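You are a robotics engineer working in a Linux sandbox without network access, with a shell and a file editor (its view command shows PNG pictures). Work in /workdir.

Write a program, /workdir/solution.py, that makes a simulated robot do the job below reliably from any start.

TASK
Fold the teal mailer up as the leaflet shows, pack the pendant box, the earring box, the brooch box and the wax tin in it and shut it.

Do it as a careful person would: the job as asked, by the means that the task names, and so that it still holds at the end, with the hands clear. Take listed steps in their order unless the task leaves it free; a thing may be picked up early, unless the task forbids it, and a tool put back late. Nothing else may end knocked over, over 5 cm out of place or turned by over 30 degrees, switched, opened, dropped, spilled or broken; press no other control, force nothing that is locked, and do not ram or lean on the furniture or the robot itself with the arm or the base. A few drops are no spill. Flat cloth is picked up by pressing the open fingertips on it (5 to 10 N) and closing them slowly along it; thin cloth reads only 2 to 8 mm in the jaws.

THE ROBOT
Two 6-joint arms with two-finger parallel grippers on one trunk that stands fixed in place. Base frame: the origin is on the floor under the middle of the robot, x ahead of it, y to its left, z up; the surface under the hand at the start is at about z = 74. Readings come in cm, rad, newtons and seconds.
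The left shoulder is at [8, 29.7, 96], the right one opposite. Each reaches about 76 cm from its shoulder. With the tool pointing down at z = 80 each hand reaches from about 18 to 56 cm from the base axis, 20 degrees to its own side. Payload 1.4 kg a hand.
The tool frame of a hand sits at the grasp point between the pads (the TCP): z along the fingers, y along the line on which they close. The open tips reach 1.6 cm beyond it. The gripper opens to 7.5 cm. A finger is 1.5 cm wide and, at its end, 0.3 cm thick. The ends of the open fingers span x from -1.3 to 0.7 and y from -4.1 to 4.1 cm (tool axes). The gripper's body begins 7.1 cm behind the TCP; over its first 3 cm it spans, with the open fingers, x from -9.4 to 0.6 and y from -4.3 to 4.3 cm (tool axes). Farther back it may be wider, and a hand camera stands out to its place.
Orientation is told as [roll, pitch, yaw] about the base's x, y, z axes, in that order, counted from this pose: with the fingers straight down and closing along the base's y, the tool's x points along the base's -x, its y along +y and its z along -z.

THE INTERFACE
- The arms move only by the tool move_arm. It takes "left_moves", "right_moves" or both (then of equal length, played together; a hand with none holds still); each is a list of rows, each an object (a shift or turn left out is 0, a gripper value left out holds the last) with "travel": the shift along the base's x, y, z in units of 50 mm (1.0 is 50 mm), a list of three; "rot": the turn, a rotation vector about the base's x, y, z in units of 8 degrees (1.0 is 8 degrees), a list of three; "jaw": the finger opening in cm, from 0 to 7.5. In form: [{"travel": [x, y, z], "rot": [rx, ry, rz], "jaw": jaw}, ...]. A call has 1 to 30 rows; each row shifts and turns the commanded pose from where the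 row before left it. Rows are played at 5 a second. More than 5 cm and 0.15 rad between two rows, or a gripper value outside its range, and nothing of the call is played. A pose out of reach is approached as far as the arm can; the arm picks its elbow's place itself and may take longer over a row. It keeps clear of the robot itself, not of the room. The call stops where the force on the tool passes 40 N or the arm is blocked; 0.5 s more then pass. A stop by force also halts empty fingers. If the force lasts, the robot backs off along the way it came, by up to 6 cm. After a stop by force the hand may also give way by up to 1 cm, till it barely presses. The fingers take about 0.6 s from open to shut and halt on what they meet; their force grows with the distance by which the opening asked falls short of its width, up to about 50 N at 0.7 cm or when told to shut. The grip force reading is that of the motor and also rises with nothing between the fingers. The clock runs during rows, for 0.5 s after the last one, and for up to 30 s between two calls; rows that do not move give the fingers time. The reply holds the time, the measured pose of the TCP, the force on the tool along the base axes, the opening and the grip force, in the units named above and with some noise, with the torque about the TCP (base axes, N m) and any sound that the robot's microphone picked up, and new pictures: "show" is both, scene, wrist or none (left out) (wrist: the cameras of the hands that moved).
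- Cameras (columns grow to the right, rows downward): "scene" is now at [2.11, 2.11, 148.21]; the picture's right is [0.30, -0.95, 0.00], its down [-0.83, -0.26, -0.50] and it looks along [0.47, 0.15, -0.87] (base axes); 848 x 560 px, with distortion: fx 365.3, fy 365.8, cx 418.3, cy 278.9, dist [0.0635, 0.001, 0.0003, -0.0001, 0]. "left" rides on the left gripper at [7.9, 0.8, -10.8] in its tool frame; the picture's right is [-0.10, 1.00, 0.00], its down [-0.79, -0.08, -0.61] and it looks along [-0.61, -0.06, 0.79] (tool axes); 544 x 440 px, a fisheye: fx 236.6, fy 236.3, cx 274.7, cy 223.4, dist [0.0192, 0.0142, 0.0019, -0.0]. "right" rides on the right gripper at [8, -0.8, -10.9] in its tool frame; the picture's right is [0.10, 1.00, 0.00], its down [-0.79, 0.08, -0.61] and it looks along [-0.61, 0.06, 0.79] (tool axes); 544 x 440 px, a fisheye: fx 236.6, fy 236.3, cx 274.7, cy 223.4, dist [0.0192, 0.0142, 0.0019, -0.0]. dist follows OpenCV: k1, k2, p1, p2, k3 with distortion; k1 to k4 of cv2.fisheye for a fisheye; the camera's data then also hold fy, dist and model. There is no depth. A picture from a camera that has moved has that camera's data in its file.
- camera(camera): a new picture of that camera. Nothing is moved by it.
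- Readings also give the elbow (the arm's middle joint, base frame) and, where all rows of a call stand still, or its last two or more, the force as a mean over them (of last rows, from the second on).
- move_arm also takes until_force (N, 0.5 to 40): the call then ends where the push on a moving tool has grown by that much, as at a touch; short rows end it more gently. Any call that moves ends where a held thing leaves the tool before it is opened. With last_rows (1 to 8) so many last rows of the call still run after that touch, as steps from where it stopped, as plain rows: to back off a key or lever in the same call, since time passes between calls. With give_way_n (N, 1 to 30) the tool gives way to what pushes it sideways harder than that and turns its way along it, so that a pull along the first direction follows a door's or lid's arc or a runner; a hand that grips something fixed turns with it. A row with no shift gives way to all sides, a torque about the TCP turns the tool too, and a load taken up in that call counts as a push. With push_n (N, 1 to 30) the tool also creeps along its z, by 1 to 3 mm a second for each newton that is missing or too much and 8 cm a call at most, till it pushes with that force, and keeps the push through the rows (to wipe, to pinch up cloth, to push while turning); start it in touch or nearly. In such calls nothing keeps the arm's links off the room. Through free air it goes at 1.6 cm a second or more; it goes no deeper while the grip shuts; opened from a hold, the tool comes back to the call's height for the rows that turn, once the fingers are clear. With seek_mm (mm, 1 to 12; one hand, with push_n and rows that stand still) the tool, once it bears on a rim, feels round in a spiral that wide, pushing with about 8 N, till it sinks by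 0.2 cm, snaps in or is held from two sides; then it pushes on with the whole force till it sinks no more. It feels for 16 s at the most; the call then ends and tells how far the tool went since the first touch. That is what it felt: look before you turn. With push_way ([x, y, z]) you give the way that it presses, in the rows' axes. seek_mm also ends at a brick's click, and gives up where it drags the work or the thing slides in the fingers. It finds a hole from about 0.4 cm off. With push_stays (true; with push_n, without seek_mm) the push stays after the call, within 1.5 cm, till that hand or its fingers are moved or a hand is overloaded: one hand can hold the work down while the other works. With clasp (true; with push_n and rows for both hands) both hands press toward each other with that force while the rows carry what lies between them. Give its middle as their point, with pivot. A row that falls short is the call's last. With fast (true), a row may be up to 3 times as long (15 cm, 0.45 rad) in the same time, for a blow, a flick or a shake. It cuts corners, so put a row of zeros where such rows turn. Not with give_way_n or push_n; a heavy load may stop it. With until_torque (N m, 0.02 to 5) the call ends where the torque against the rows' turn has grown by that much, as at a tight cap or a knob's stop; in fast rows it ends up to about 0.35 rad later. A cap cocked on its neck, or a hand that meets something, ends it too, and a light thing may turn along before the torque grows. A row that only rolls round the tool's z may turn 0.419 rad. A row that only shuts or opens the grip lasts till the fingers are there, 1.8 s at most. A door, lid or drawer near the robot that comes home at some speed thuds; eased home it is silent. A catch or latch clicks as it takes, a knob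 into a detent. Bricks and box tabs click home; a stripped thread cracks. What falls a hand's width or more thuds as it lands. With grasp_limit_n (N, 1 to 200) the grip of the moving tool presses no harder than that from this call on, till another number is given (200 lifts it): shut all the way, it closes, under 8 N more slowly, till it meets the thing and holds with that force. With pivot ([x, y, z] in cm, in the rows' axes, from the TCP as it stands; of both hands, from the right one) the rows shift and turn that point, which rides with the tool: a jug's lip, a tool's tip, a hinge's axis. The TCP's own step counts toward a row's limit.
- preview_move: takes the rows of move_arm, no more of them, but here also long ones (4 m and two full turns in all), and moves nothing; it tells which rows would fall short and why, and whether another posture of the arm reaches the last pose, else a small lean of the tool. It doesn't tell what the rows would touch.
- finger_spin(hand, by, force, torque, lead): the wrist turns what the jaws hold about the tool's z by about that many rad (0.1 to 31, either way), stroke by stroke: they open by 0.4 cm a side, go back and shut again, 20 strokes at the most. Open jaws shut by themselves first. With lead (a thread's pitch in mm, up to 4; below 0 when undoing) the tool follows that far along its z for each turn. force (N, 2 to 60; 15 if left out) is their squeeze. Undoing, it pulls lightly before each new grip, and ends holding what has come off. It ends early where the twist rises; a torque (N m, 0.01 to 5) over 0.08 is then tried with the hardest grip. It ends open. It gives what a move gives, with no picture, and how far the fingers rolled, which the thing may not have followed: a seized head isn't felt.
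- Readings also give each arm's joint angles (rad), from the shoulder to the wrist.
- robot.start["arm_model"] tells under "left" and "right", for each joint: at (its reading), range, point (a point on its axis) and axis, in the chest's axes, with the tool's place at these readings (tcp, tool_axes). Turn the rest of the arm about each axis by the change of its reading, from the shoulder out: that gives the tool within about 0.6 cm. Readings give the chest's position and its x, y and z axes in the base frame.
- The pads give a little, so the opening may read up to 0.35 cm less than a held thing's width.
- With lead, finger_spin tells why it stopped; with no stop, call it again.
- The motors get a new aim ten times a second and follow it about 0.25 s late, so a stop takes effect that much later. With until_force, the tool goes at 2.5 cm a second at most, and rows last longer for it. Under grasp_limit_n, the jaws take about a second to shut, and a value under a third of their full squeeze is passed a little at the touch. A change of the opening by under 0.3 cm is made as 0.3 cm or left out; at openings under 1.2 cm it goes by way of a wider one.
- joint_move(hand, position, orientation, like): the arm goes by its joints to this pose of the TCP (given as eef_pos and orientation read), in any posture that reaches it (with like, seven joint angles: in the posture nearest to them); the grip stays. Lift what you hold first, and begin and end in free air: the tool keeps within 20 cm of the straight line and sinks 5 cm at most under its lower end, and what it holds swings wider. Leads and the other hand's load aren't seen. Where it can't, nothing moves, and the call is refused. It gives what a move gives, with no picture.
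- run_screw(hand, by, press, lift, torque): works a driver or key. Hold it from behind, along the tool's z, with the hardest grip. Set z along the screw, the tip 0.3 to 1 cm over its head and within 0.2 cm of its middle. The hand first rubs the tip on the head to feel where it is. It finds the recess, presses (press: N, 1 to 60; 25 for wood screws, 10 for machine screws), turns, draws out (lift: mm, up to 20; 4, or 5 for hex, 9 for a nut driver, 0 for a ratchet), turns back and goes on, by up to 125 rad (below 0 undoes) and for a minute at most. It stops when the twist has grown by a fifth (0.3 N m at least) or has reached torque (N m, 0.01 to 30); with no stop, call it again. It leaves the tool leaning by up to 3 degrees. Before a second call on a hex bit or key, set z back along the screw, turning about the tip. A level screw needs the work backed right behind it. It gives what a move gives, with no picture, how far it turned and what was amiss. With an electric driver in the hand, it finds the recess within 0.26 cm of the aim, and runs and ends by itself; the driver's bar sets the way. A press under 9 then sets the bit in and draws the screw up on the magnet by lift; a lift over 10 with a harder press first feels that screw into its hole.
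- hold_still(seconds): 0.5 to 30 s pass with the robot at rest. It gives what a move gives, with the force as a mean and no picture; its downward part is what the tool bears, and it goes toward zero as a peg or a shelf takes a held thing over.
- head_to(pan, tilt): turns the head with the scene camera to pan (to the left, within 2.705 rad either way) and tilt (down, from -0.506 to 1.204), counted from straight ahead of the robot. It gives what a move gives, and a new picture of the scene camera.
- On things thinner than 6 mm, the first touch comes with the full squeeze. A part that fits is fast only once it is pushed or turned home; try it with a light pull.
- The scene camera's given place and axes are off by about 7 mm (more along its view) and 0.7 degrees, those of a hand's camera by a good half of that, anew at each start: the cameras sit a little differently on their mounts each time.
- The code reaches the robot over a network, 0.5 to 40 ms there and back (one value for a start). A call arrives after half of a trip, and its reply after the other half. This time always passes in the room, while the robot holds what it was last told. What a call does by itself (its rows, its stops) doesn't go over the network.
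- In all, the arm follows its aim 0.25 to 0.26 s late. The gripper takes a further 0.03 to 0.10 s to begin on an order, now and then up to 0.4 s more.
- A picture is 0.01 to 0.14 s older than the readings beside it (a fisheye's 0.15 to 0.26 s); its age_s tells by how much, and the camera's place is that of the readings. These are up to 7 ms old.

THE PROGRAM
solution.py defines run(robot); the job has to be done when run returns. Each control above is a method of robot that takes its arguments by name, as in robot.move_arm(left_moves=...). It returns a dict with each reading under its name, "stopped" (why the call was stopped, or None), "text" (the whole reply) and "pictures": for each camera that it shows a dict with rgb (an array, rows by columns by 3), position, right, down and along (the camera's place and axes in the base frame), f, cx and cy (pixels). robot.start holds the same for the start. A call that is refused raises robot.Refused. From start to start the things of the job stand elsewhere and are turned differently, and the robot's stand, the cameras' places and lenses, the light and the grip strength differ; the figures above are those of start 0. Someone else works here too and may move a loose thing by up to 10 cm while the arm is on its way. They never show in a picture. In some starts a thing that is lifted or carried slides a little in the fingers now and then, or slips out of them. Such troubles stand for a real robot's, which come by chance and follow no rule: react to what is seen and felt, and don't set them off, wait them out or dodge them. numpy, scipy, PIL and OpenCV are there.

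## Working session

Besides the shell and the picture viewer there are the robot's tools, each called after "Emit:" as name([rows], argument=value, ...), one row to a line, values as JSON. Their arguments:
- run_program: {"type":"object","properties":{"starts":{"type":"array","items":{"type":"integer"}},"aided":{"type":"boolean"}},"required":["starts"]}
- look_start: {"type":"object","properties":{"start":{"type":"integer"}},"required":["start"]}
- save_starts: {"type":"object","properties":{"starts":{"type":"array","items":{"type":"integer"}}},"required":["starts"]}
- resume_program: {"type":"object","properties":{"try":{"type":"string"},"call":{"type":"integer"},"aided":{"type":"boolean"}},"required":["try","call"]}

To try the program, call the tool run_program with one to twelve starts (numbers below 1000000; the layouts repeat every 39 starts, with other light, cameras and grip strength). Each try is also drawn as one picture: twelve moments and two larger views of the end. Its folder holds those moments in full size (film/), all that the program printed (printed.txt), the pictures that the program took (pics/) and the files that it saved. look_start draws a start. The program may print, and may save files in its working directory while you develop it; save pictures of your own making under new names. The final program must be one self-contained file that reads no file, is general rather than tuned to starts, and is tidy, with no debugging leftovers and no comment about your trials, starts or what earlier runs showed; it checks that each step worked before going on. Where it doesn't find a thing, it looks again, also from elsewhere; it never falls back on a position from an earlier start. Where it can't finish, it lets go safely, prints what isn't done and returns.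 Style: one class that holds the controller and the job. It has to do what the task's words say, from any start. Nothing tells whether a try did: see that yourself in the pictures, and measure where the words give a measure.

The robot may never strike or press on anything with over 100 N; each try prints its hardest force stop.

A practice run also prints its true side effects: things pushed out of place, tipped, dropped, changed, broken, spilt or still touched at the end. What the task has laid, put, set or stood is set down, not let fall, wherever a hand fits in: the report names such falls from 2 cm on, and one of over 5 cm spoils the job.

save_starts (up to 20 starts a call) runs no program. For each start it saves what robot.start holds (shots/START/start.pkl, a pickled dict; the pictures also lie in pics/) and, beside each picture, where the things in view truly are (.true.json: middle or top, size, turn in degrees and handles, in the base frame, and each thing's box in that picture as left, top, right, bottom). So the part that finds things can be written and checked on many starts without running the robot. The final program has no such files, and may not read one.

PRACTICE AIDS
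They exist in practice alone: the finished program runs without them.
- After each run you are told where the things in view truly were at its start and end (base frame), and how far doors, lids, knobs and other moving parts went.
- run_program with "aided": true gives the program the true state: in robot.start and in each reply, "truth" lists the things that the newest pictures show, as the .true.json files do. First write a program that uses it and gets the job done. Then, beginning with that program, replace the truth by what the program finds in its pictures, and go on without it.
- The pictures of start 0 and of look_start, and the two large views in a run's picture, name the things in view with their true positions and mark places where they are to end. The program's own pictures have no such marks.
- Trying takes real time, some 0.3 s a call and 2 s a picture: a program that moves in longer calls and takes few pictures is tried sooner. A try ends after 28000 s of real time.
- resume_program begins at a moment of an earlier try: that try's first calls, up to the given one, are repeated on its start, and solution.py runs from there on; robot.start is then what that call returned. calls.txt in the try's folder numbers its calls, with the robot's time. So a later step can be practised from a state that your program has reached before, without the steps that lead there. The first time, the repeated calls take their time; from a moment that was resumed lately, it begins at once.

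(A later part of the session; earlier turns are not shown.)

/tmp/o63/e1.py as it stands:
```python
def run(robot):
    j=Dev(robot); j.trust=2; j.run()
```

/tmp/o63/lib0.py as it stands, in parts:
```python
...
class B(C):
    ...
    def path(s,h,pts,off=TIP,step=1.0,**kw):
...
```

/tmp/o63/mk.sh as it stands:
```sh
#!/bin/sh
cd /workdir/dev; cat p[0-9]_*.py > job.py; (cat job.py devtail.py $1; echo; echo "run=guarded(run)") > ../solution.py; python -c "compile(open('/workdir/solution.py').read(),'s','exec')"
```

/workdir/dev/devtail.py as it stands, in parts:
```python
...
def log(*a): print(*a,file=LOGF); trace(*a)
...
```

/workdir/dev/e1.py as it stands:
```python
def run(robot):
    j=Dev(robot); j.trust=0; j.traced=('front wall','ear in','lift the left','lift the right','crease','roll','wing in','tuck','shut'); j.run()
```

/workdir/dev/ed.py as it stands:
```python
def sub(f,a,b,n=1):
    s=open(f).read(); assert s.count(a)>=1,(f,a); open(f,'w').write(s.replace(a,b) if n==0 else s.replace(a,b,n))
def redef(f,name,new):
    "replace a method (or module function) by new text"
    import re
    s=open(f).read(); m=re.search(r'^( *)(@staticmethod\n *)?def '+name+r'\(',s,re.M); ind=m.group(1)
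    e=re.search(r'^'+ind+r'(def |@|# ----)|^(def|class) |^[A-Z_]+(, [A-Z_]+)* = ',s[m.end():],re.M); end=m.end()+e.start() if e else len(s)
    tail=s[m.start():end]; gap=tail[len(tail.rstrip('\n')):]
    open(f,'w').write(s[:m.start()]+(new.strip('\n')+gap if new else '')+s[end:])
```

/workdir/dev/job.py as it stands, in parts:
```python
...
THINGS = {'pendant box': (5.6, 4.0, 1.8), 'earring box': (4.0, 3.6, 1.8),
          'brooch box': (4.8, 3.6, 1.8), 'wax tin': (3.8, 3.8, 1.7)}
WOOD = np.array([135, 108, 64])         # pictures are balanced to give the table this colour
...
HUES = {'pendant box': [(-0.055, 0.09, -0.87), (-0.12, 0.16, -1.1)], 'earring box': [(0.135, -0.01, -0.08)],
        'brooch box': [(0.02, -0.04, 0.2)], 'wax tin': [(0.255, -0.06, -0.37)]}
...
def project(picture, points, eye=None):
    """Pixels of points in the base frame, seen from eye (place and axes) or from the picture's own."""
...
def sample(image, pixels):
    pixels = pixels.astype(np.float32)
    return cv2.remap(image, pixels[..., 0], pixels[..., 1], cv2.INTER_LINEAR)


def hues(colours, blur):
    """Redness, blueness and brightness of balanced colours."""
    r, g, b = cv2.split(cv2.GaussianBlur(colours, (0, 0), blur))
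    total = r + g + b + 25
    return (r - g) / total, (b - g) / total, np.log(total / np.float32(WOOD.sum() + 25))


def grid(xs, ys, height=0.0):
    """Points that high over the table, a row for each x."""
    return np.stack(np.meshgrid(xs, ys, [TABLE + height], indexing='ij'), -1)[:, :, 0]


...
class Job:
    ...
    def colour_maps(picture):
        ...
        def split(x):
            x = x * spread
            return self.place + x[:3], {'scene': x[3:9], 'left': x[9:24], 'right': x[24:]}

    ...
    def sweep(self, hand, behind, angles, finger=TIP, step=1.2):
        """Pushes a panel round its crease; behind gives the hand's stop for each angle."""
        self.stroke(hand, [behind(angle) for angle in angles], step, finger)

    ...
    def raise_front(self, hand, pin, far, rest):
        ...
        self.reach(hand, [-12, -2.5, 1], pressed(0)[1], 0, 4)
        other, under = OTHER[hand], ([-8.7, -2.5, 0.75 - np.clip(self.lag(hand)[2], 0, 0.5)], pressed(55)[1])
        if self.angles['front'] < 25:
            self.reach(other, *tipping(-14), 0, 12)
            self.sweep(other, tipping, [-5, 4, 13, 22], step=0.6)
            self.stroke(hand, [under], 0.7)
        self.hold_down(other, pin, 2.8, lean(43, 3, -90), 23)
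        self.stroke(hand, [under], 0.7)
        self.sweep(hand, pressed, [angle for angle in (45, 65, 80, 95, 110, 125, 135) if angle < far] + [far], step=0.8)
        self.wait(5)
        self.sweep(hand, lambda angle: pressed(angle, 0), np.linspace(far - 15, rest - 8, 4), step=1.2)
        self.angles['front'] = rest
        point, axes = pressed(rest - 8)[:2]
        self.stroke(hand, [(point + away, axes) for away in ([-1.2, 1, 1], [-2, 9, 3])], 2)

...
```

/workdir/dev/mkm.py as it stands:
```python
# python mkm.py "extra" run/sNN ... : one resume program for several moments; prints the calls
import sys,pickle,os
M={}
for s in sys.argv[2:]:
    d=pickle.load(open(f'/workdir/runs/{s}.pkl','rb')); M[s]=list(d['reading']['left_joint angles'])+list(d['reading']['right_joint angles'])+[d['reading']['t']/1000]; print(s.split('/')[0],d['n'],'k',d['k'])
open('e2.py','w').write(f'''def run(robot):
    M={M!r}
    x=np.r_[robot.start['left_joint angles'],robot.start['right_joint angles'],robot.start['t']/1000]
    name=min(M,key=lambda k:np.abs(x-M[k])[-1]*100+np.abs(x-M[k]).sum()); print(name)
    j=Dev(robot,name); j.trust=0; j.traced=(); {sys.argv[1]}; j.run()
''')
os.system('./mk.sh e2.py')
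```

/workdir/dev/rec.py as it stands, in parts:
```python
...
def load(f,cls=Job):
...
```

View /tmp/v.png

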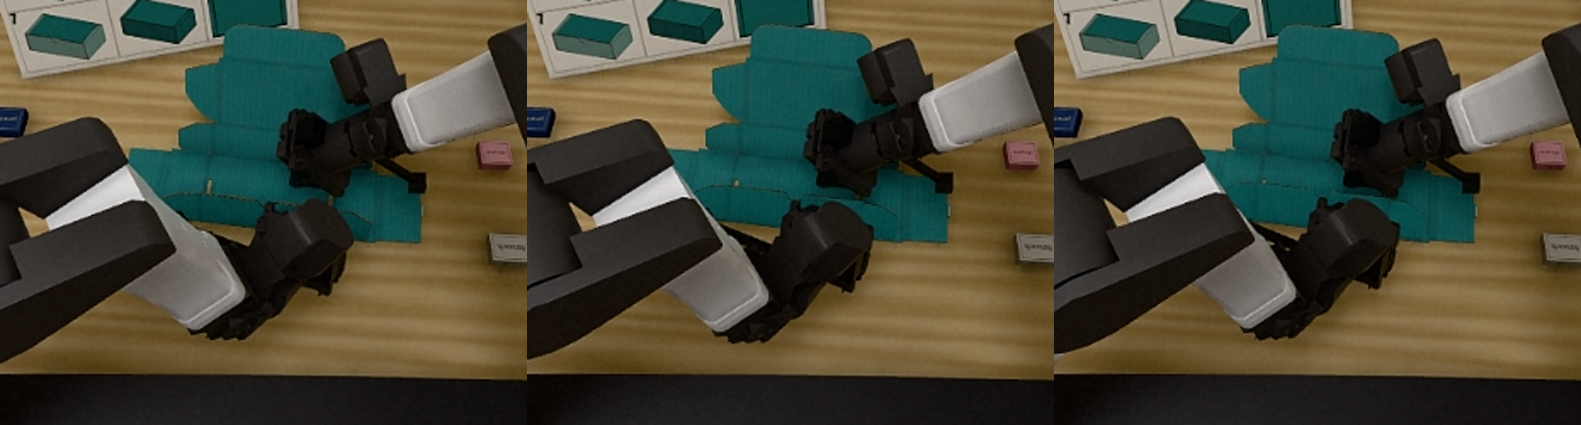

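```bash
cd /workdir/dev; cat > /tmp/ed1.py <<'P'
from ed import *
sub('p6_fold.py',"""        self.sweep(hand, pressed, [angle for angle in (45, 65, 80, 95, 110, 125, 135) if angle < far] + [far], step=0.8)
""","""        way = [angle for angle in (45, 65, 80, 95, *range(108, 144, 4)) if angle < far]     # slowly near the other hand
        self.sweep(hand, pressed, [*way, far], step=0.8)
""")
P
PYTHONPATH=.:$PYTHONPATH python /tmp/ed1.py; python mkm.py "j.stop_at=11" 131_start255/s09; cat > /tmp/pk.py <<'P'
import pickle,cv2,numpy as np,sys
from job import *
d=pickle.load(open('/workdir/runs/131_start255/pick03.pkl','rb')); p=d['pics'][0]; rgb=cv2.imdecode(p['rgb'],1)
print(d['near'],d['true'],d['leaflet'][:, :2].round(0).tolist()[::4], d['table'])
px=project(p,[*d['true'][:2],75.8]).astype(int); im=rgb[...,::-1].copy(); cv2.circle(im,tuple(px),3,(0,0,255),1); cv2.imwrite('/tmp/v.png',cv2.resize(im,None,fx=1.5,fy=1.5))
P
PYTHONPATH=.:$PYTHONPATH python /tmp/pk.py
```

```text
131_start255 177 k 9
[37.56381934 23.91011637 41.0058415 ] [38.10650917 24.09762829 41.25834218] [[98.0, -38.0], [98.0, -34.0], [98.0, -30.0], [98.0, -26.0], [98.0, -22.0], [98.0, -18.0], [98.0, -14.0], [98.0, -10.0], [98.0, -6.0], [71.0, -2.0], [70.0, 2.0], [68.0, 6.0], [68.0, 10.0], [66.0, 14.0], [65.0, 18.0], [64.0, 22.0], [62.0, 26.0], [62.0, 30.0], [60.0, 34.0]] (np.float64(17.0), np.float64(-45.0), np.float64(59.5))
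```

Emit:
resume_program(try="131_start255", call=177, aided=true)

```text
start 255: the program ran to its end; ended at 388 s after 24 calls; force stops 0; side effects: none; picture: runs/133_start255/film.png
truly, at the start (base frame, cm): teal mailer middle [45.2, 7.0, 74.1], turned -126.0 degrees; pendant box middle [38.2, 22.6, 74.9], turned 39.0 degrees; teal mailer inside top [45.5, 6.7, 74.3], turned -126.0 degrees; earring box middle [48.8, -18.7, 74.9], turned -97.0 degrees; brooch box middle [42.6, -25.7, 74.9], turned 96.0 degrees; wax tin middle [44.8, 32.5, 74.8], turned -37.0 degrees; teal mailer right inner wall middle [35.0, -7.1, 74.1], turned to -0.0 degrees (shut 90.0, open 0.0); teal mailer right front ear middle [32.7, 2.8, 74.1], turned to -0.0 degrees (shut 90.0, open 0.0); teal mailer right wall top middle [36.7, -4.8, 74.1], turned to -0.0 degrees (shut 90.0, open 0.0); teal mailer front wall middle [38.9, 11.5, 74.1], turned to 0.0 degrees (shut 90.0, open 0.0); teal mailer left front ear middle [45.2, 20.1, 74.1], turned to -0.0 degrees (shut 90.0, open 0.0); teal mailer right outer wall middle [38.4, -2.4, 74.1], turned to -0.0 degrees (shut 90.0, open 0.0); teal mailer left outer wall middle [51.9, 16.3, 74.1], turned to -0.0 degrees (shut 90.0, open 0.0); teal mailer right back ear middle [45.1, -6.2, 74.1], turned to 0.0 degrees (shut 90.0, open 0.0); teal mailer left wall top middle [53.6, 18.7, 74.1], turned to -0.0 degrees (shut 90.0, open 0.0); teal mailer left inner wall middle [55.3, 21.1, 74.1], turned to -0.0 degrees (shut 90.0, open 0.0)
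truly, at the end (base frame, cm): teal mailer middle [42.0, -1.5, 74.1], turned -93.0 degrees; pendant box middle [53.0, 35.0, 74.9], turned 88.0 degrees; teal mailer inside top [42.4, -1.5, 74.3], turned -93.0 degrees; earring box middle [48.4, -32.6, 74.9], turned -92.0 degrees; brooch box middle [34.4, -31.9, 74.9], turned 87.0 degrees; wax tin middle [44.8, 32.5, 74.8], turned -37.0 degrees; teal mailer right inner wall middle [41.1, -18.8, 74.2], turned to -0.0 degrees (shut 90.0, open 0.0); teal mailer left inner wall middle [42.9, 15.9, 74.2], turned to -0.0 degrees (shut 90.0, open 0.0); teal mailer right front ear middle [35.6, -11.8, 76.6], turned to -11.6 degrees (shut 90.0, open 0.0); teal mailer left front ear middle [36.7, 9.5, 76.6], turned to -11.6 degrees (shut 90.0, open 0.0); teal mailer right wall top middle [41.3, -16.0, 74.2], turned to -0.0 degrees (shut 90.0, open 0.0); teal mailer left wall top middle [42.8, 13.0, 74.2], turned to 0.2 degrees (shut 90.0, open 0.0); teal mailer right outer wall middle [41.4, -13.0, 74.2], turned to 0.3 degrees (shut 90.0, open 0.0); teal mailer left outer wall middle [42.6, 10.0, 74.2], turned to 0.0 degrees (shut 90.0, open 0.0); teal mailer right lid wing middle [49.6, -11.4, 84.1], turned to 17.4 degrees (shut 90.0, open 0.0); teal mailer left lid wing middle [51.1, 7.7, 83.9], turned to 0.3 degrees (shut 90.0, open 0.0)
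truly, parts that move: teal mailer right inner wall turns from 90 (shut) to 0 (open) degrees: -0 at the start, -0 to -0 on the way, -0 at the end; teal mailer right front ear turns from 90 (shut) to 0 (open) degrees: -0 at the start, -26.8 to -0 on the way, -11.6 at the end; teal mailer right wall top turns from 90 (shut) to 0 (open) degrees: -0 at the start, -0 to -0 on the way, -0 at the end; teal mailer front wall turns from 90 (shut) to 0 (open) degrees: 0 at the start, 0 to 145.9 on the way, 83.4 at the end; teal mailer left front ear turns from 90 (shut) to 0 (open) degrees: -0 at the start, -26.8 to 1.2 on the way, -11.6 at the end; teal mailer right outer wall turns from 90 (shut) to 0 (open) degrees: -0 at the start, -0 to 0.8 on the way, 0.3 at the end; teal mailer left outer wall turns from 90 (shut) to 0 (open) degrees: -0 at the start, -0 to 0.1 on the way, 0 at the end; teal mailer right back ear turns from 90 (shut) to 0 (open) degrees: 0 at the start, -1.2 to 0 on the way, -1.2 at the end
131_start255/s09
Not done: fold the left back ear in, and all that follows it (stop here).
```

View /tmp/v.png

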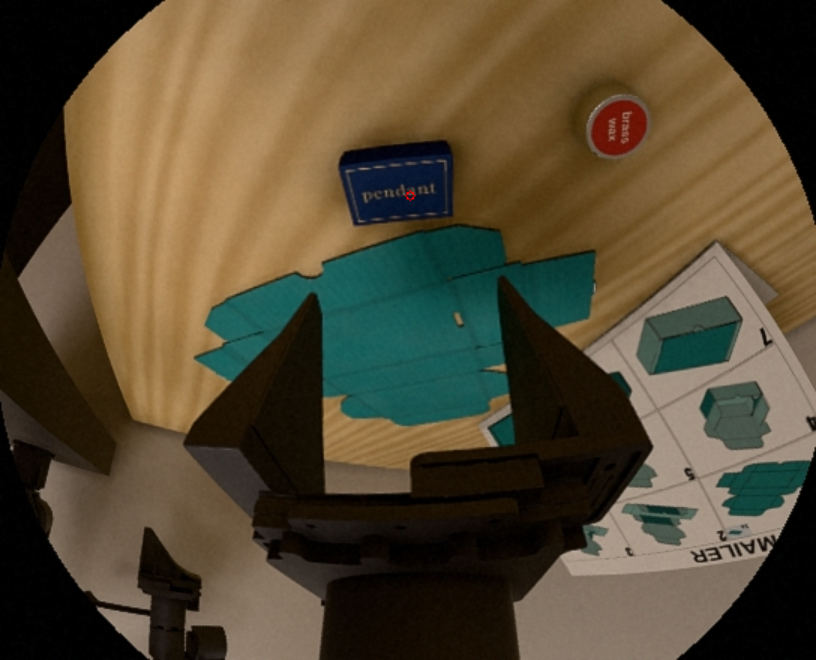

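```bash
cd /workdir/dev; cp job.py ../solution.py; sed -n 1,200p p3_cal.py | grep -n "def \|balanced" ; cat > /tmp/pk.py <<'P'
import pickle,cv2,numpy as np,sys,glob
from job import *
R={}
for f in sorted(glob.glob('/workdir/runs/1[0-3]*/pick*.pkl')):
    d=pickle.load(open(f,'rb'))
    if d['true'] is None: continue
    p=dict(d['pics'][0]); p['rgb']=cv2.imdecode(p['rgb'],1); p=Job.colour_maps(p)
    name=d['name']; near=d['true']; within=3
    span=np.arange(-within-7,within+7,0.4); points=grid(span+near[0],span+near[1],THINGS[name][2])
    seen=np.dstack(hues(sample(p['balanced'],project(p,points)),1.5)); seen[...,:2]*=np.exp(0.6*np.maximum(seen[...,2:],-0.6))
    like=np.max([np.exp(-0.5*(((seen-hue)/[0.055,0.04,0.45])**2).sum(2)) for hue in HUES[name]],0)
    score=cv2.blur(like,(5,5))-1.5*cv2.blur(like,(33,33))
    R.setdefault(name,[]).append((score[20:31,20:31].max(),f[14:],np.median(seen[22:29,22:29].reshape(-1,3),0).round(2),d['got'] is None))
for n,r in R.items():
    r.sort(key=lambda x:x[0]); print(n,len(r),HUES[n],'median',np.median([x[2] for x in r],0),'sd',np.std([x[2] for x in r],0).round(3))
    seen=set()
    for x in r:
        if x[1].split('/')[0][4:] in seen: continue
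        seen.add(x[1].split('/')[0][4:]); print('  ',round(x[0],2),*x[1:])
        if len(seen)>5: break
P
PYTHONPATH=.:$PYTHONPATH python /tmp/pk.py
```

```text
3:    def eye(self, picture, flaws):
13:    def snap(self, camera='scene'):
25:    def colour_maps(picture):
35:        picture['balanced'] = sharp * (WOOD / np.median(wood, 0)).astype(np.float32)
39:    def find_edges(picture, points, outward, reach, eye=None):
57:    def fit_flat(self, picture, place, free_eye=False, reaches=(12, 6, 3, 2)):
61:        def pose(x):
65:        def misfit(x):
79:    def find_flat(self, picture):
98:    def find_fingertips(pictures):
108:    def viewpoints(self, hand):
128:    def calibrate(self):
153:    def adjust(self, views, tips):
157:        def split(x):
161:        def misfit(x):
earring box 56 [(0.135, -0.01, -0.08)] median [ 0.14 -0.02 -0.07] sd [0.012 0.055 0.242]
   0.12 103_start123/pick04.pkl [0.15 0.19 0.32] False
   0.21 108_start155/pick01.pkl [0.15 0.12 0.57] False
   0.25 108_start134/pick33.pkl [0.14 0.26 0.7 ] False
   0.33 103_start117/pick01.pkl [0.14 0.08 0.37] False
   0.37 126_start233/pick01.pkl [0.13 0.06 0.27] False
   0.4 126_start229/pick04.pkl [ 0.12 -0.04 -0.52] False
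brooch box 60 [(0.02, -0.04, 0.2)] median [ 0.02       -0.04        0.22999999] sd [0.008 0.08  0.241]
   0.03 108_start140/pick25.pkl [0.04 0.45 1.35] True
   0.3 108_start126/pick03.pkl [ 0.03 -0.07 -0.26] False
   0.36 126_start209/pick01.pkl [0.01 0.04 0.52] False
   0.38 108_start149/pick04.pkl [0.02 0.03 0.51] False
   0.51 126_start229/pick01.pkl [ 0.02 -0.05  0.01] False
   0.56 126_start232/pick01.pkl [ 0.04 -0.08 -0.07] False
pendant box 59 [(-0.055, 0.09, -0.87), (-0.12, 0.16, -1.1)] median [-0.05  0.09 -0.9 ] sd [0.023 0.19  0.402]
   0.0 131_start255/pick04.pkl [-0.16  1.14  1.24] True
   0.25 126_start224/pick01.pkl [-0.04  0.17 -0.43] False
   0.48 103_start123/pick01.pkl [-0.05  0.14 -0.94] False
   0.55 108_start149/pick02.pkl [-0.05  0.12 -0.65] False
   0.6 126_start209/pick24.pkl [-0.04  0.12 -0.91] False
   0.61 108_start126/pick27.pkl [-0.08  0.1  -1.26] False
wax tin 56 [(0.255, -0.06, -0.37)] median [ 0.22  -0.07  -0.335] sd [0.022 0.008 0.074]
   0.61 126_start199/pick02.pkl [ 0.19 -0.07 -0.43] False
   0.61 103_start123/pick03.pkl [ 0.27 -0.07 -0.31] False
   0.62 108_start126/pick07.pkl [ 0.2  -0.05 -0.6 ] False
   0.63 103_start121/pick03.pkl [ 0.2  -0.07 -0.16] False
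   0.69 108_start140/pick01.pkl [ 0.27 -0.07 -0.26] False
   0.7 126_start232/pick04.pkl [ 0.16 -0.09 -0.05] False
```

```bash
cd /workdir/dev; sed -n 1,40p p3_cal.py; cat > /tmp/pk2.py <<'P'
import pickle,cv2,numpy as np,sys,glob
from job import *
t=[]
for f in ['131_start255/pick04','108_start140/pick25','108_start134/pick33','108_start155/pick01','126_start224/pick01','126_start199/pick02']:
    d=pickle.load(open(f'/workdir/runs/{f}.pkl','rb')); p=dict(d['pics'][0]); p['rgb']=cv2.imdecode(p['rgb'],1); p=Job.colour_maps(p)
    t.append(np.vstack([p['rgb'][::2,::2],np.clip(p['balanced'][::2,::2],0,255).astype(np.uint8)])[...,::-1])
cv2.imwrite('/tmp/v.png',np.hstack(t))
P
PYTHONPATH=.:$PYTHONPATH python /tmp/pk2.py
```

```text
    # ---- the cameras ----

    def eye(self, picture, flaws):
        """Where a picture was truly taken from, given the flaws of its camera and arm."""
        place, axes = picture['told']
        if picture['camera'] == 'scene':
            return place + axes @ flaws[:3], axes @ spin(np.radians(flaws[3:]))
        told_tcp, told_rot = picture['tool']
        tcp, rot = self.true_pose(picture['camera'], picture['joints'], flaws)
        return (tcp + rot @ (told_rot.T @ (place - told_tcp) + flaws[9:12]),
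                rot @ spin(np.radians(flaws[12:])) @ told_rot.T @ axes)

    def snap(self, camera='scene'):
        """A new picture, with its viewpoint and with maps of how much each pixel looks like card and like wood."""
        picture = dict(self.robot.camera(camera=camera)['pictures'][camera], camera=camera)
        picture['told'] = (np.array(picture['position']),
                           upright(np.stack([picture['right'], picture['down'], picture['along']], 1)))
        if camera != 'scene':
            picture['joints'] = self.read_joints(camera)
            picture['tool'] = self.forward(camera, picture['joints'])[:2]
        picture['eye'] = self.eye(picture, self.scene_flaws if camera == 'scene' else self.flaws[camera])
        return self.colour_maps(picture)

    @staticmethod
    def colour_maps(picture):
        sharp = picture['rgb'].astype(np.float32)
        r, g, b = cv2.split(cv2.GaussianBlur(sharp, (0, 0), 0.8))
        total = r + g + b + 25
        picture['teal'], picture['wood'] = ((g + b) / 2 - r) / total, (r - b) / total
        wood = picture['wood'] > 0.1
        ratio = np.median((g + b)[wood] / (r[wood] + 0.1)) if wood.any() else 1.3
        picture['card'] = sharp[..., 1] + sharp[..., 2] - ratio * sharp[..., 0]
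        pixels = project(picture, grid(np.arange(36, 58, 0.5), np.arange(-38, 38, 0.5)))
        wood = np.vstack([sample(sharp, pixels)[sample(picture['wood'], pixels) > 0.08], [WOOD]])
        picture['balanced'] = sharp * (WOOD / np.median(wood, 0)).astype(np.float32)
        return picture

    @staticmethod
    def find_edges(picture, points, outward, reach, eye=None):
        """Looks for the step from card to table near each point. Gives its pixel, its normal and whether it is there."""
```

View /tmp/v.png

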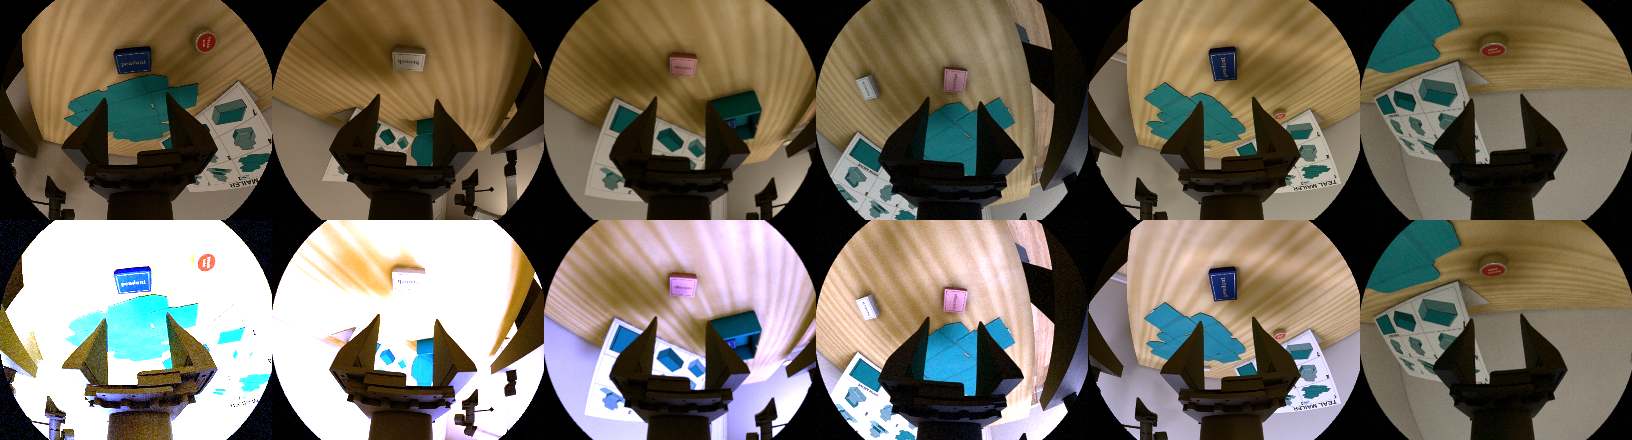

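```bash
cd /workdir/dev; cp job.py /tmp/job_old.py; cat > /tmp/ed1.py <<'P'
from ed import *
sub('p3_cal.py',"""        wood = np.vstack([sample(sharp, pixels)[sample(picture['wood'], pixels) > 0.08], [WOOD]])
""","""        bright = sample(total, pixels) > 0.45 * np.percentile(np.r_[total[wood], 100], 80)      # the fingers are brown too
        wood = np.vstack([sample(sharp, pixels)[bright & (sample(picture['wood'], pixels) > 0.08)], [WOOD]])
""")
P
PYTHONPATH=.:$PYTHONPATH python /tmp/ed1.py; ./mk.sh e1.py; cp job.py ../solution.py; PYTHONPATH=.:$PYTHONPATH python /tmp/pk.py; cat > /tmp/bal.py <<'P'
import pickle,cv2,numpy as np,glob,job,job_old
R={}
for f in sorted(glob.glob('/workdir/runs/1[0-3]*/rec*.pkl'))[::5]:
    d=pickle.load(open(f,'rb'))
    for p in d['pics']:
        p=dict(p); p['rgb']=cv2.imdecode(p['rgb'],1)
        a=job.Job.colour_maps(dict(p))['balanced'].mean((0,1)); b=job_old.Job.colour_maps(dict(p))['balanced'].mean((0,1))
        R.setdefault(p['camera'],[]).append(np.log(a/b))
for c,r in R.items(): r=np.array(r); print(c,len(r),'median',np.median(r,0).round(3),'min',r.min(0).round(3),'max',r.max(0).round(3))
P
PYTHONPATH=.:/tmp:$PYTHONPATH python /tmp/bal.py
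```

```text
earring box 56 [(0.135, -0.01, -0.08)] median [ 0.13499999 -0.02       -0.075     ] sd [0.011 0.022 0.181]
   0.4 126_start229/pick04.pkl [ 0.12 -0.04 -0.52] False
   0.47 108_start122/pick03.pkl [ 0.14 -0.05 -0.53] False
   0.53 108_start149/pick03.pkl [0.14 0.04 0.24] False
   0.55 126_start209/pick26.pkl [0.15 0.03 0.04] False
   0.56 131_start255/pick01.pkl [0.14 0.01 0.24] False
   0.59 103_start123/pick04.pkl [ 0.15  0.03 -0.07] False
brooch box 60 [(0.02, -0.04, 0.2)] median [ 0.03 -0.05  0.2 ] sd [0.008 0.025 0.176]
   0.3 108_start126/pick03.pkl [ 0.03 -0.07 -0.26] False
   0.36 126_start209/pick01.pkl [0.01 0.04 0.52] False
   0.51 126_start229/pick01.pkl [ 0.02 -0.05  0.01] False
   0.52 108_start149/pick04.pkl [0.02 0.   0.45] False
   0.57 126_start232/pick01.pkl [ 0.04 -0.07 -0.07] False
   0.57 126_start244/pick02.pkl [ 0.03 -0.07  0.3 ] False
pendant box 59 [(-0.055, 0.09, -0.87), (-0.12, 0.16, -1.1)] median [-0.05  0.08 -0.92] sd [0.011 0.021 0.106]
   0.48 103_start123/pick01.pkl [-0.05  0.14 -0.94] False
   0.6 108_start126/pick27.pkl [-0.08  0.1  -1.27] False
   0.62 126_start233/pick07.pkl [-0.05  0.06 -0.76] False
   0.63 126_start209/pick24.pkl [-0.04  0.12 -0.92] False
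   0.63 108_start149/pick27.pkl [-0.04  0.11 -0.99] False
   0.64 103_start121/pick04.pkl [-0.05  0.05 -0.87] False
wax tin 56 [(0.255, -0.06, -0.37)] median [ 0.22  -0.07  -0.345] sd [0.022 0.008 0.074]
   0.61 126_start199/pick02.pkl [ 0.19 -0.07 -0.43] False
   0.61 108_start126/pick07.pkl [ 0.19 -0.05 -0.6 ] False
   0.63 103_start121/pick03.pkl [ 0.2  -0.07 -0.16] False
   0.63 103_start123/pick03.pkl [ 0.27 -0.07 -0.33] False
   0.7 126_start232/pick04.pkl [ 0.16 -0.09 -0.05] False
   0.72 108_start140/pick01.pkl [ 0.26 -0.07 -0.28] False
scene 220 median [-0.    -0.    -0.001] min [-0.006 -0.009 -0.011] max [0. 0. 0.]
left 220 median [-0.016 -0.019 -0.029] min [-0.093 -0.091 -0.141] max [-0.001 -0.001 -0.001]
right 220 median [-0.027 -0.034 -0.053] min [-0.076 -0.099 -0.173] max [-0.001 -0.001 -0.002]
```

```bash
cd /workdir/dev; cat rec.py vf.py vt.py | head -80
```

```text
import pickle,glob,cv2,numpy as np
from job import *
np.set_printoptions(precision=2,suppress=True,linewidth=200)
def load(f,cls=Job):
    d=pickle.load(open(f if f[0]=='/' else '/workdir/runs/'+f+'.pkl','rb'))
    j=cls.__new__(cls); j.__dict__.update(leaflet=np.zeros((0,3)),backdrop={},boxed=False); j.__dict__.update(d); j.angles=dict(j.angles); j.things=dict(j.things)
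    for p in d['pics']: p['rgb']=cv2.imdecode(p['rgb'],1); j.colour_maps(p)
    if 'offsets' not in d or any(not isinstance(v,tuple) for v in d['backdrop'].values()):
        j.offsets=np.zeros(4); j.backdrop={}
        run=f.split('/')[0].replace('066','065')
        if 'rec' in f and 'rec00' not in f: j0,p0,_=load(run+'/rec00'); [j0.evidence(p) for p in p0]; j.backdrop=j0.backdrop
        if not len(j.leaflet): j.leaflet=np.array([[75,0,74.]])
    return j,d['pics'],d
def tile(ims,n,f='/tmp/m.png'):
    h=max(i.shape[0] for i in ims); w=max(i.shape[1] for i in ims)
    ims=[np.pad(i if i.ndim==3 else np.dstack([i]*3),((0,h-i.shape[0]),(0,w-i.shape[1]),(0,0))) for i in ims]; ims+=[ims[0]*0]*(-len(ims)%n)
    cv2.imwrite(f,np.clip(np.vstack([np.hstack(ims[i:i+n]) for i in range(0,len(ims),n)]),0,255).astype(np.uint8)[...,::-1])
def plan(p,sc=4,z=74,x=(95,10),y=(55,-60),key='rgb'):
    X,Y=np.meshgrid(np.arange(x[0],x[1],-1/sc),np.arange(y[0],y[1],-1/sc),indexing='ij'); return sample(p[key],project(p,np.stack([X,Y,X*0+z],-1))).copy()
import sys,time
from rec import *
import job
short=lambda k:k.replace('left ','L').replace('right ','R').replace(' ear','E')
def overlay(j,pics,sc=2):
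    out=[]
    for p in pics:
        part,teal,tr=j.evidence(p)
        d=draw_card(p,part,*lay_out(j.angles,j.place),{'scene':0,'left':j.offsets[:2],'right':j.offsets[2:]}[p['camera']])
        im=np.clip(p['balanced'][part]*1.2,0,255).copy()
        e=(d-teal)*tr
        df=np.dstack([128+127*np.clip(e,0,1)-128*np.clip(-e,0,1),128-128*np.abs(e),128+127*np.clip(-e,0,1)-128*np.clip(e,0,1)])*np.where(tr,1,.5)[...,None]
        out+=[cv2.resize(x.astype(np.float32),None,fx=sc,fy=sc,interpolation=cv2.INTER_LINEAR) for x in(im,df)]
    return out
def test(f,show=False,perturb=None):
    j,pics,d=load(f)
    if perturb: perturb(j)
    t=time.process_time(); ok=j.fit_card(pics); t=time.process_time()-t
    tr=d['true_angles']; tp=d['true_place']
    bad=[f'{short(k)} {j.angles[k]:.0f}/{tr[k]:.0f}' for k in tr if abs(tr[k]-j.angles[k])>4]
    oth=[f'{short(k)} {j.angles[k]:.0f}?{d["angles"][k]:.0f}' for k in CREASES if k not in tr and abs(d['angles'][k]-j.angles[k])>4]
    print(f[:3],f[-8:],'ok' if ok else 'FAIL',f'{j.misfit:.3f} {t:.0f}s',wrap(j.place-tp).round(1) if tp is not None else '',j.offsets.round(1),', '.join(bad),'|',', '.join(oth),flush=True)
    if show: return overlay(j,pics)
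if __name__=='__main__':
    ims=[]
    for f in sys.argv[1:]: ims+=test(f,True)
    tile(ims[0::2]+ims[1::2],3)
import sys,os
os.environ['OMP_NUM_THREADS']=os.environ['OPENBLAS_NUM_THREADS']='1'
from vf import *
cv2.setNumThreads(1)
from multiprocessing import Pool
fs=[f[14:-4] for a in sys.argv[1:] for f in sorted(glob.glob('/workdir/runs/'+a+'.pkl'))]
def one(f):
    j,pics,d=load(f); j.place=d['true_place']; o=[]; t=time.process_time()
    for name in THINGS:
        tr=d['true_things'].get(name)
        for p in pics:
            j.things={k:0 for k in THINGS if k!=name}; j.notice(p); s=j.things.get(name)
            if s is None: o.append('   -   '); continue
            if tr is None: o.append('?'+str(s.round())); continue
            e=s-tr; o.append('%.1f/%3.0f'%(np.hypot(*e[:2]),0 if name=='wax tin' else (e[2]+90)%180-90))
        o.append('|')
    return f[:3]+f[-8:]+' '+' '.join(o)+' %.0fs'%(time.process_time()-t)
with Pool(2) as p:
    for o in p.imap(one,fs): print(o)
```

```bash
cd /workdir/dev; sed -i 's/j.things=j.stowed|j.things/j.things=d.get("stowed",{})|j.things/' /tmp/reg.py; time PYTHONPATH=.:$PYTHONPATH python /tmp/reg.py
```

```text
108_start126/rec30 True wax tin new [39.08 -2.62 75.55] old [40.24 -2.62 -2.13]
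108_start129/rec16 True left top new 96 old 90 true 80
108_start140/rec26 True wax tin new [ 40.4   -3.6  -96.94] old [42.02 -3.73 30.6 ]
108_start145/rec34 True right back ear new 85 old 93 true 87
108_start150/rec22 True left front ear new 86 old 92 true -1
126_start205/rec27 True right top new 97 old 93 true 94
100
real	3m16.324s
user	6m24.913s
sys	0m2.625s
```

```bash
cd /workdir/runs; cat > /tmp/miss.py <<'P'
import glob,cv2,numpy as np,os
rows=[]
for st in (251,253,256,257,260,262):
    fs=sorted(glob.glob(f'/workdir/runs/130_start{st}/pics/*.png')); L=[(int(os.path.basename(f)[:3]),os.path.basename(f)[4:-4],f) for f in fs]
    for i,(n,c,f) in enumerate(L):
        if n>62 and c!='scene' and L[i-1][0]<n-1 and L[i+1][1]=='scene' and L[i+1][0]-n<=7:
            before=[x for x in L[:i] if x[1]=='scene'][-1]; print(st,n,c,L[i+1][0]-n)
            a,b=(cv2.imread(x[2])[130:400,160:690] for x in (before,L[i+1]))
            t=np.hstack([a,b]); cv2.putText(t,f'{st} {n}',(4,18),0,.6,(255,255,255),2); rows.append(cv2.resize(t,None,fx=.75,fy=.75,interpolation=cv2.INTER_AREA))
if len(rows)%2: rows.append(rows[0]*0)
cv2.imwrite('/tmp/v.png',np.vstack([np.hstack(rows[i:i+2]) for i in range(0,len(rows),2)]))
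P
python /tmp/miss.py
```

```text
256 505 right 7
257 419 left 7
262 518 right 7
```

View /tmp/v.png

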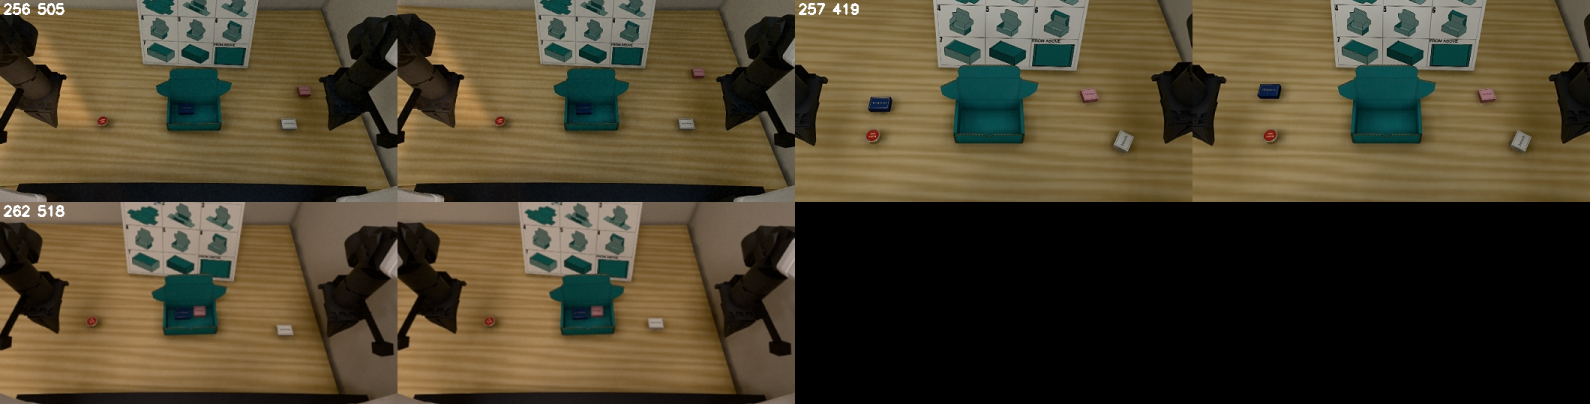

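```bash
cd /workdir; cmp dev/job.py solution.py && echo same; wc -l solution.py; python -c "import ast;ast.parse(open('solution.py').read())"; grep -n -i "truth\|open(\|pickle\|imwrite\|\.save" solution.py | head; ls bak; ls | head -50
```

```text
same
1716 solution.py
1417:    def is_open(self, start, goal):
1436:            goals = islice((goal for goal in self.free_spots(name, hand) if self.is_open(spot, goal)), 6)
dev_061.tgz
dev_062.tgz
dev_063.tgz
dev_065.tgz
dev_067.tgz
dev_075.tgz
dev_084.tgz
dev_093.tgz
dev_102.tgz
dev_108.tgz
dev_121.tgz
dev_125.tgz
dev_130.tgz
sol_122.py
sol_130.py
bak
dev
pics
runs
shots
solution.py
start0
v.png
```

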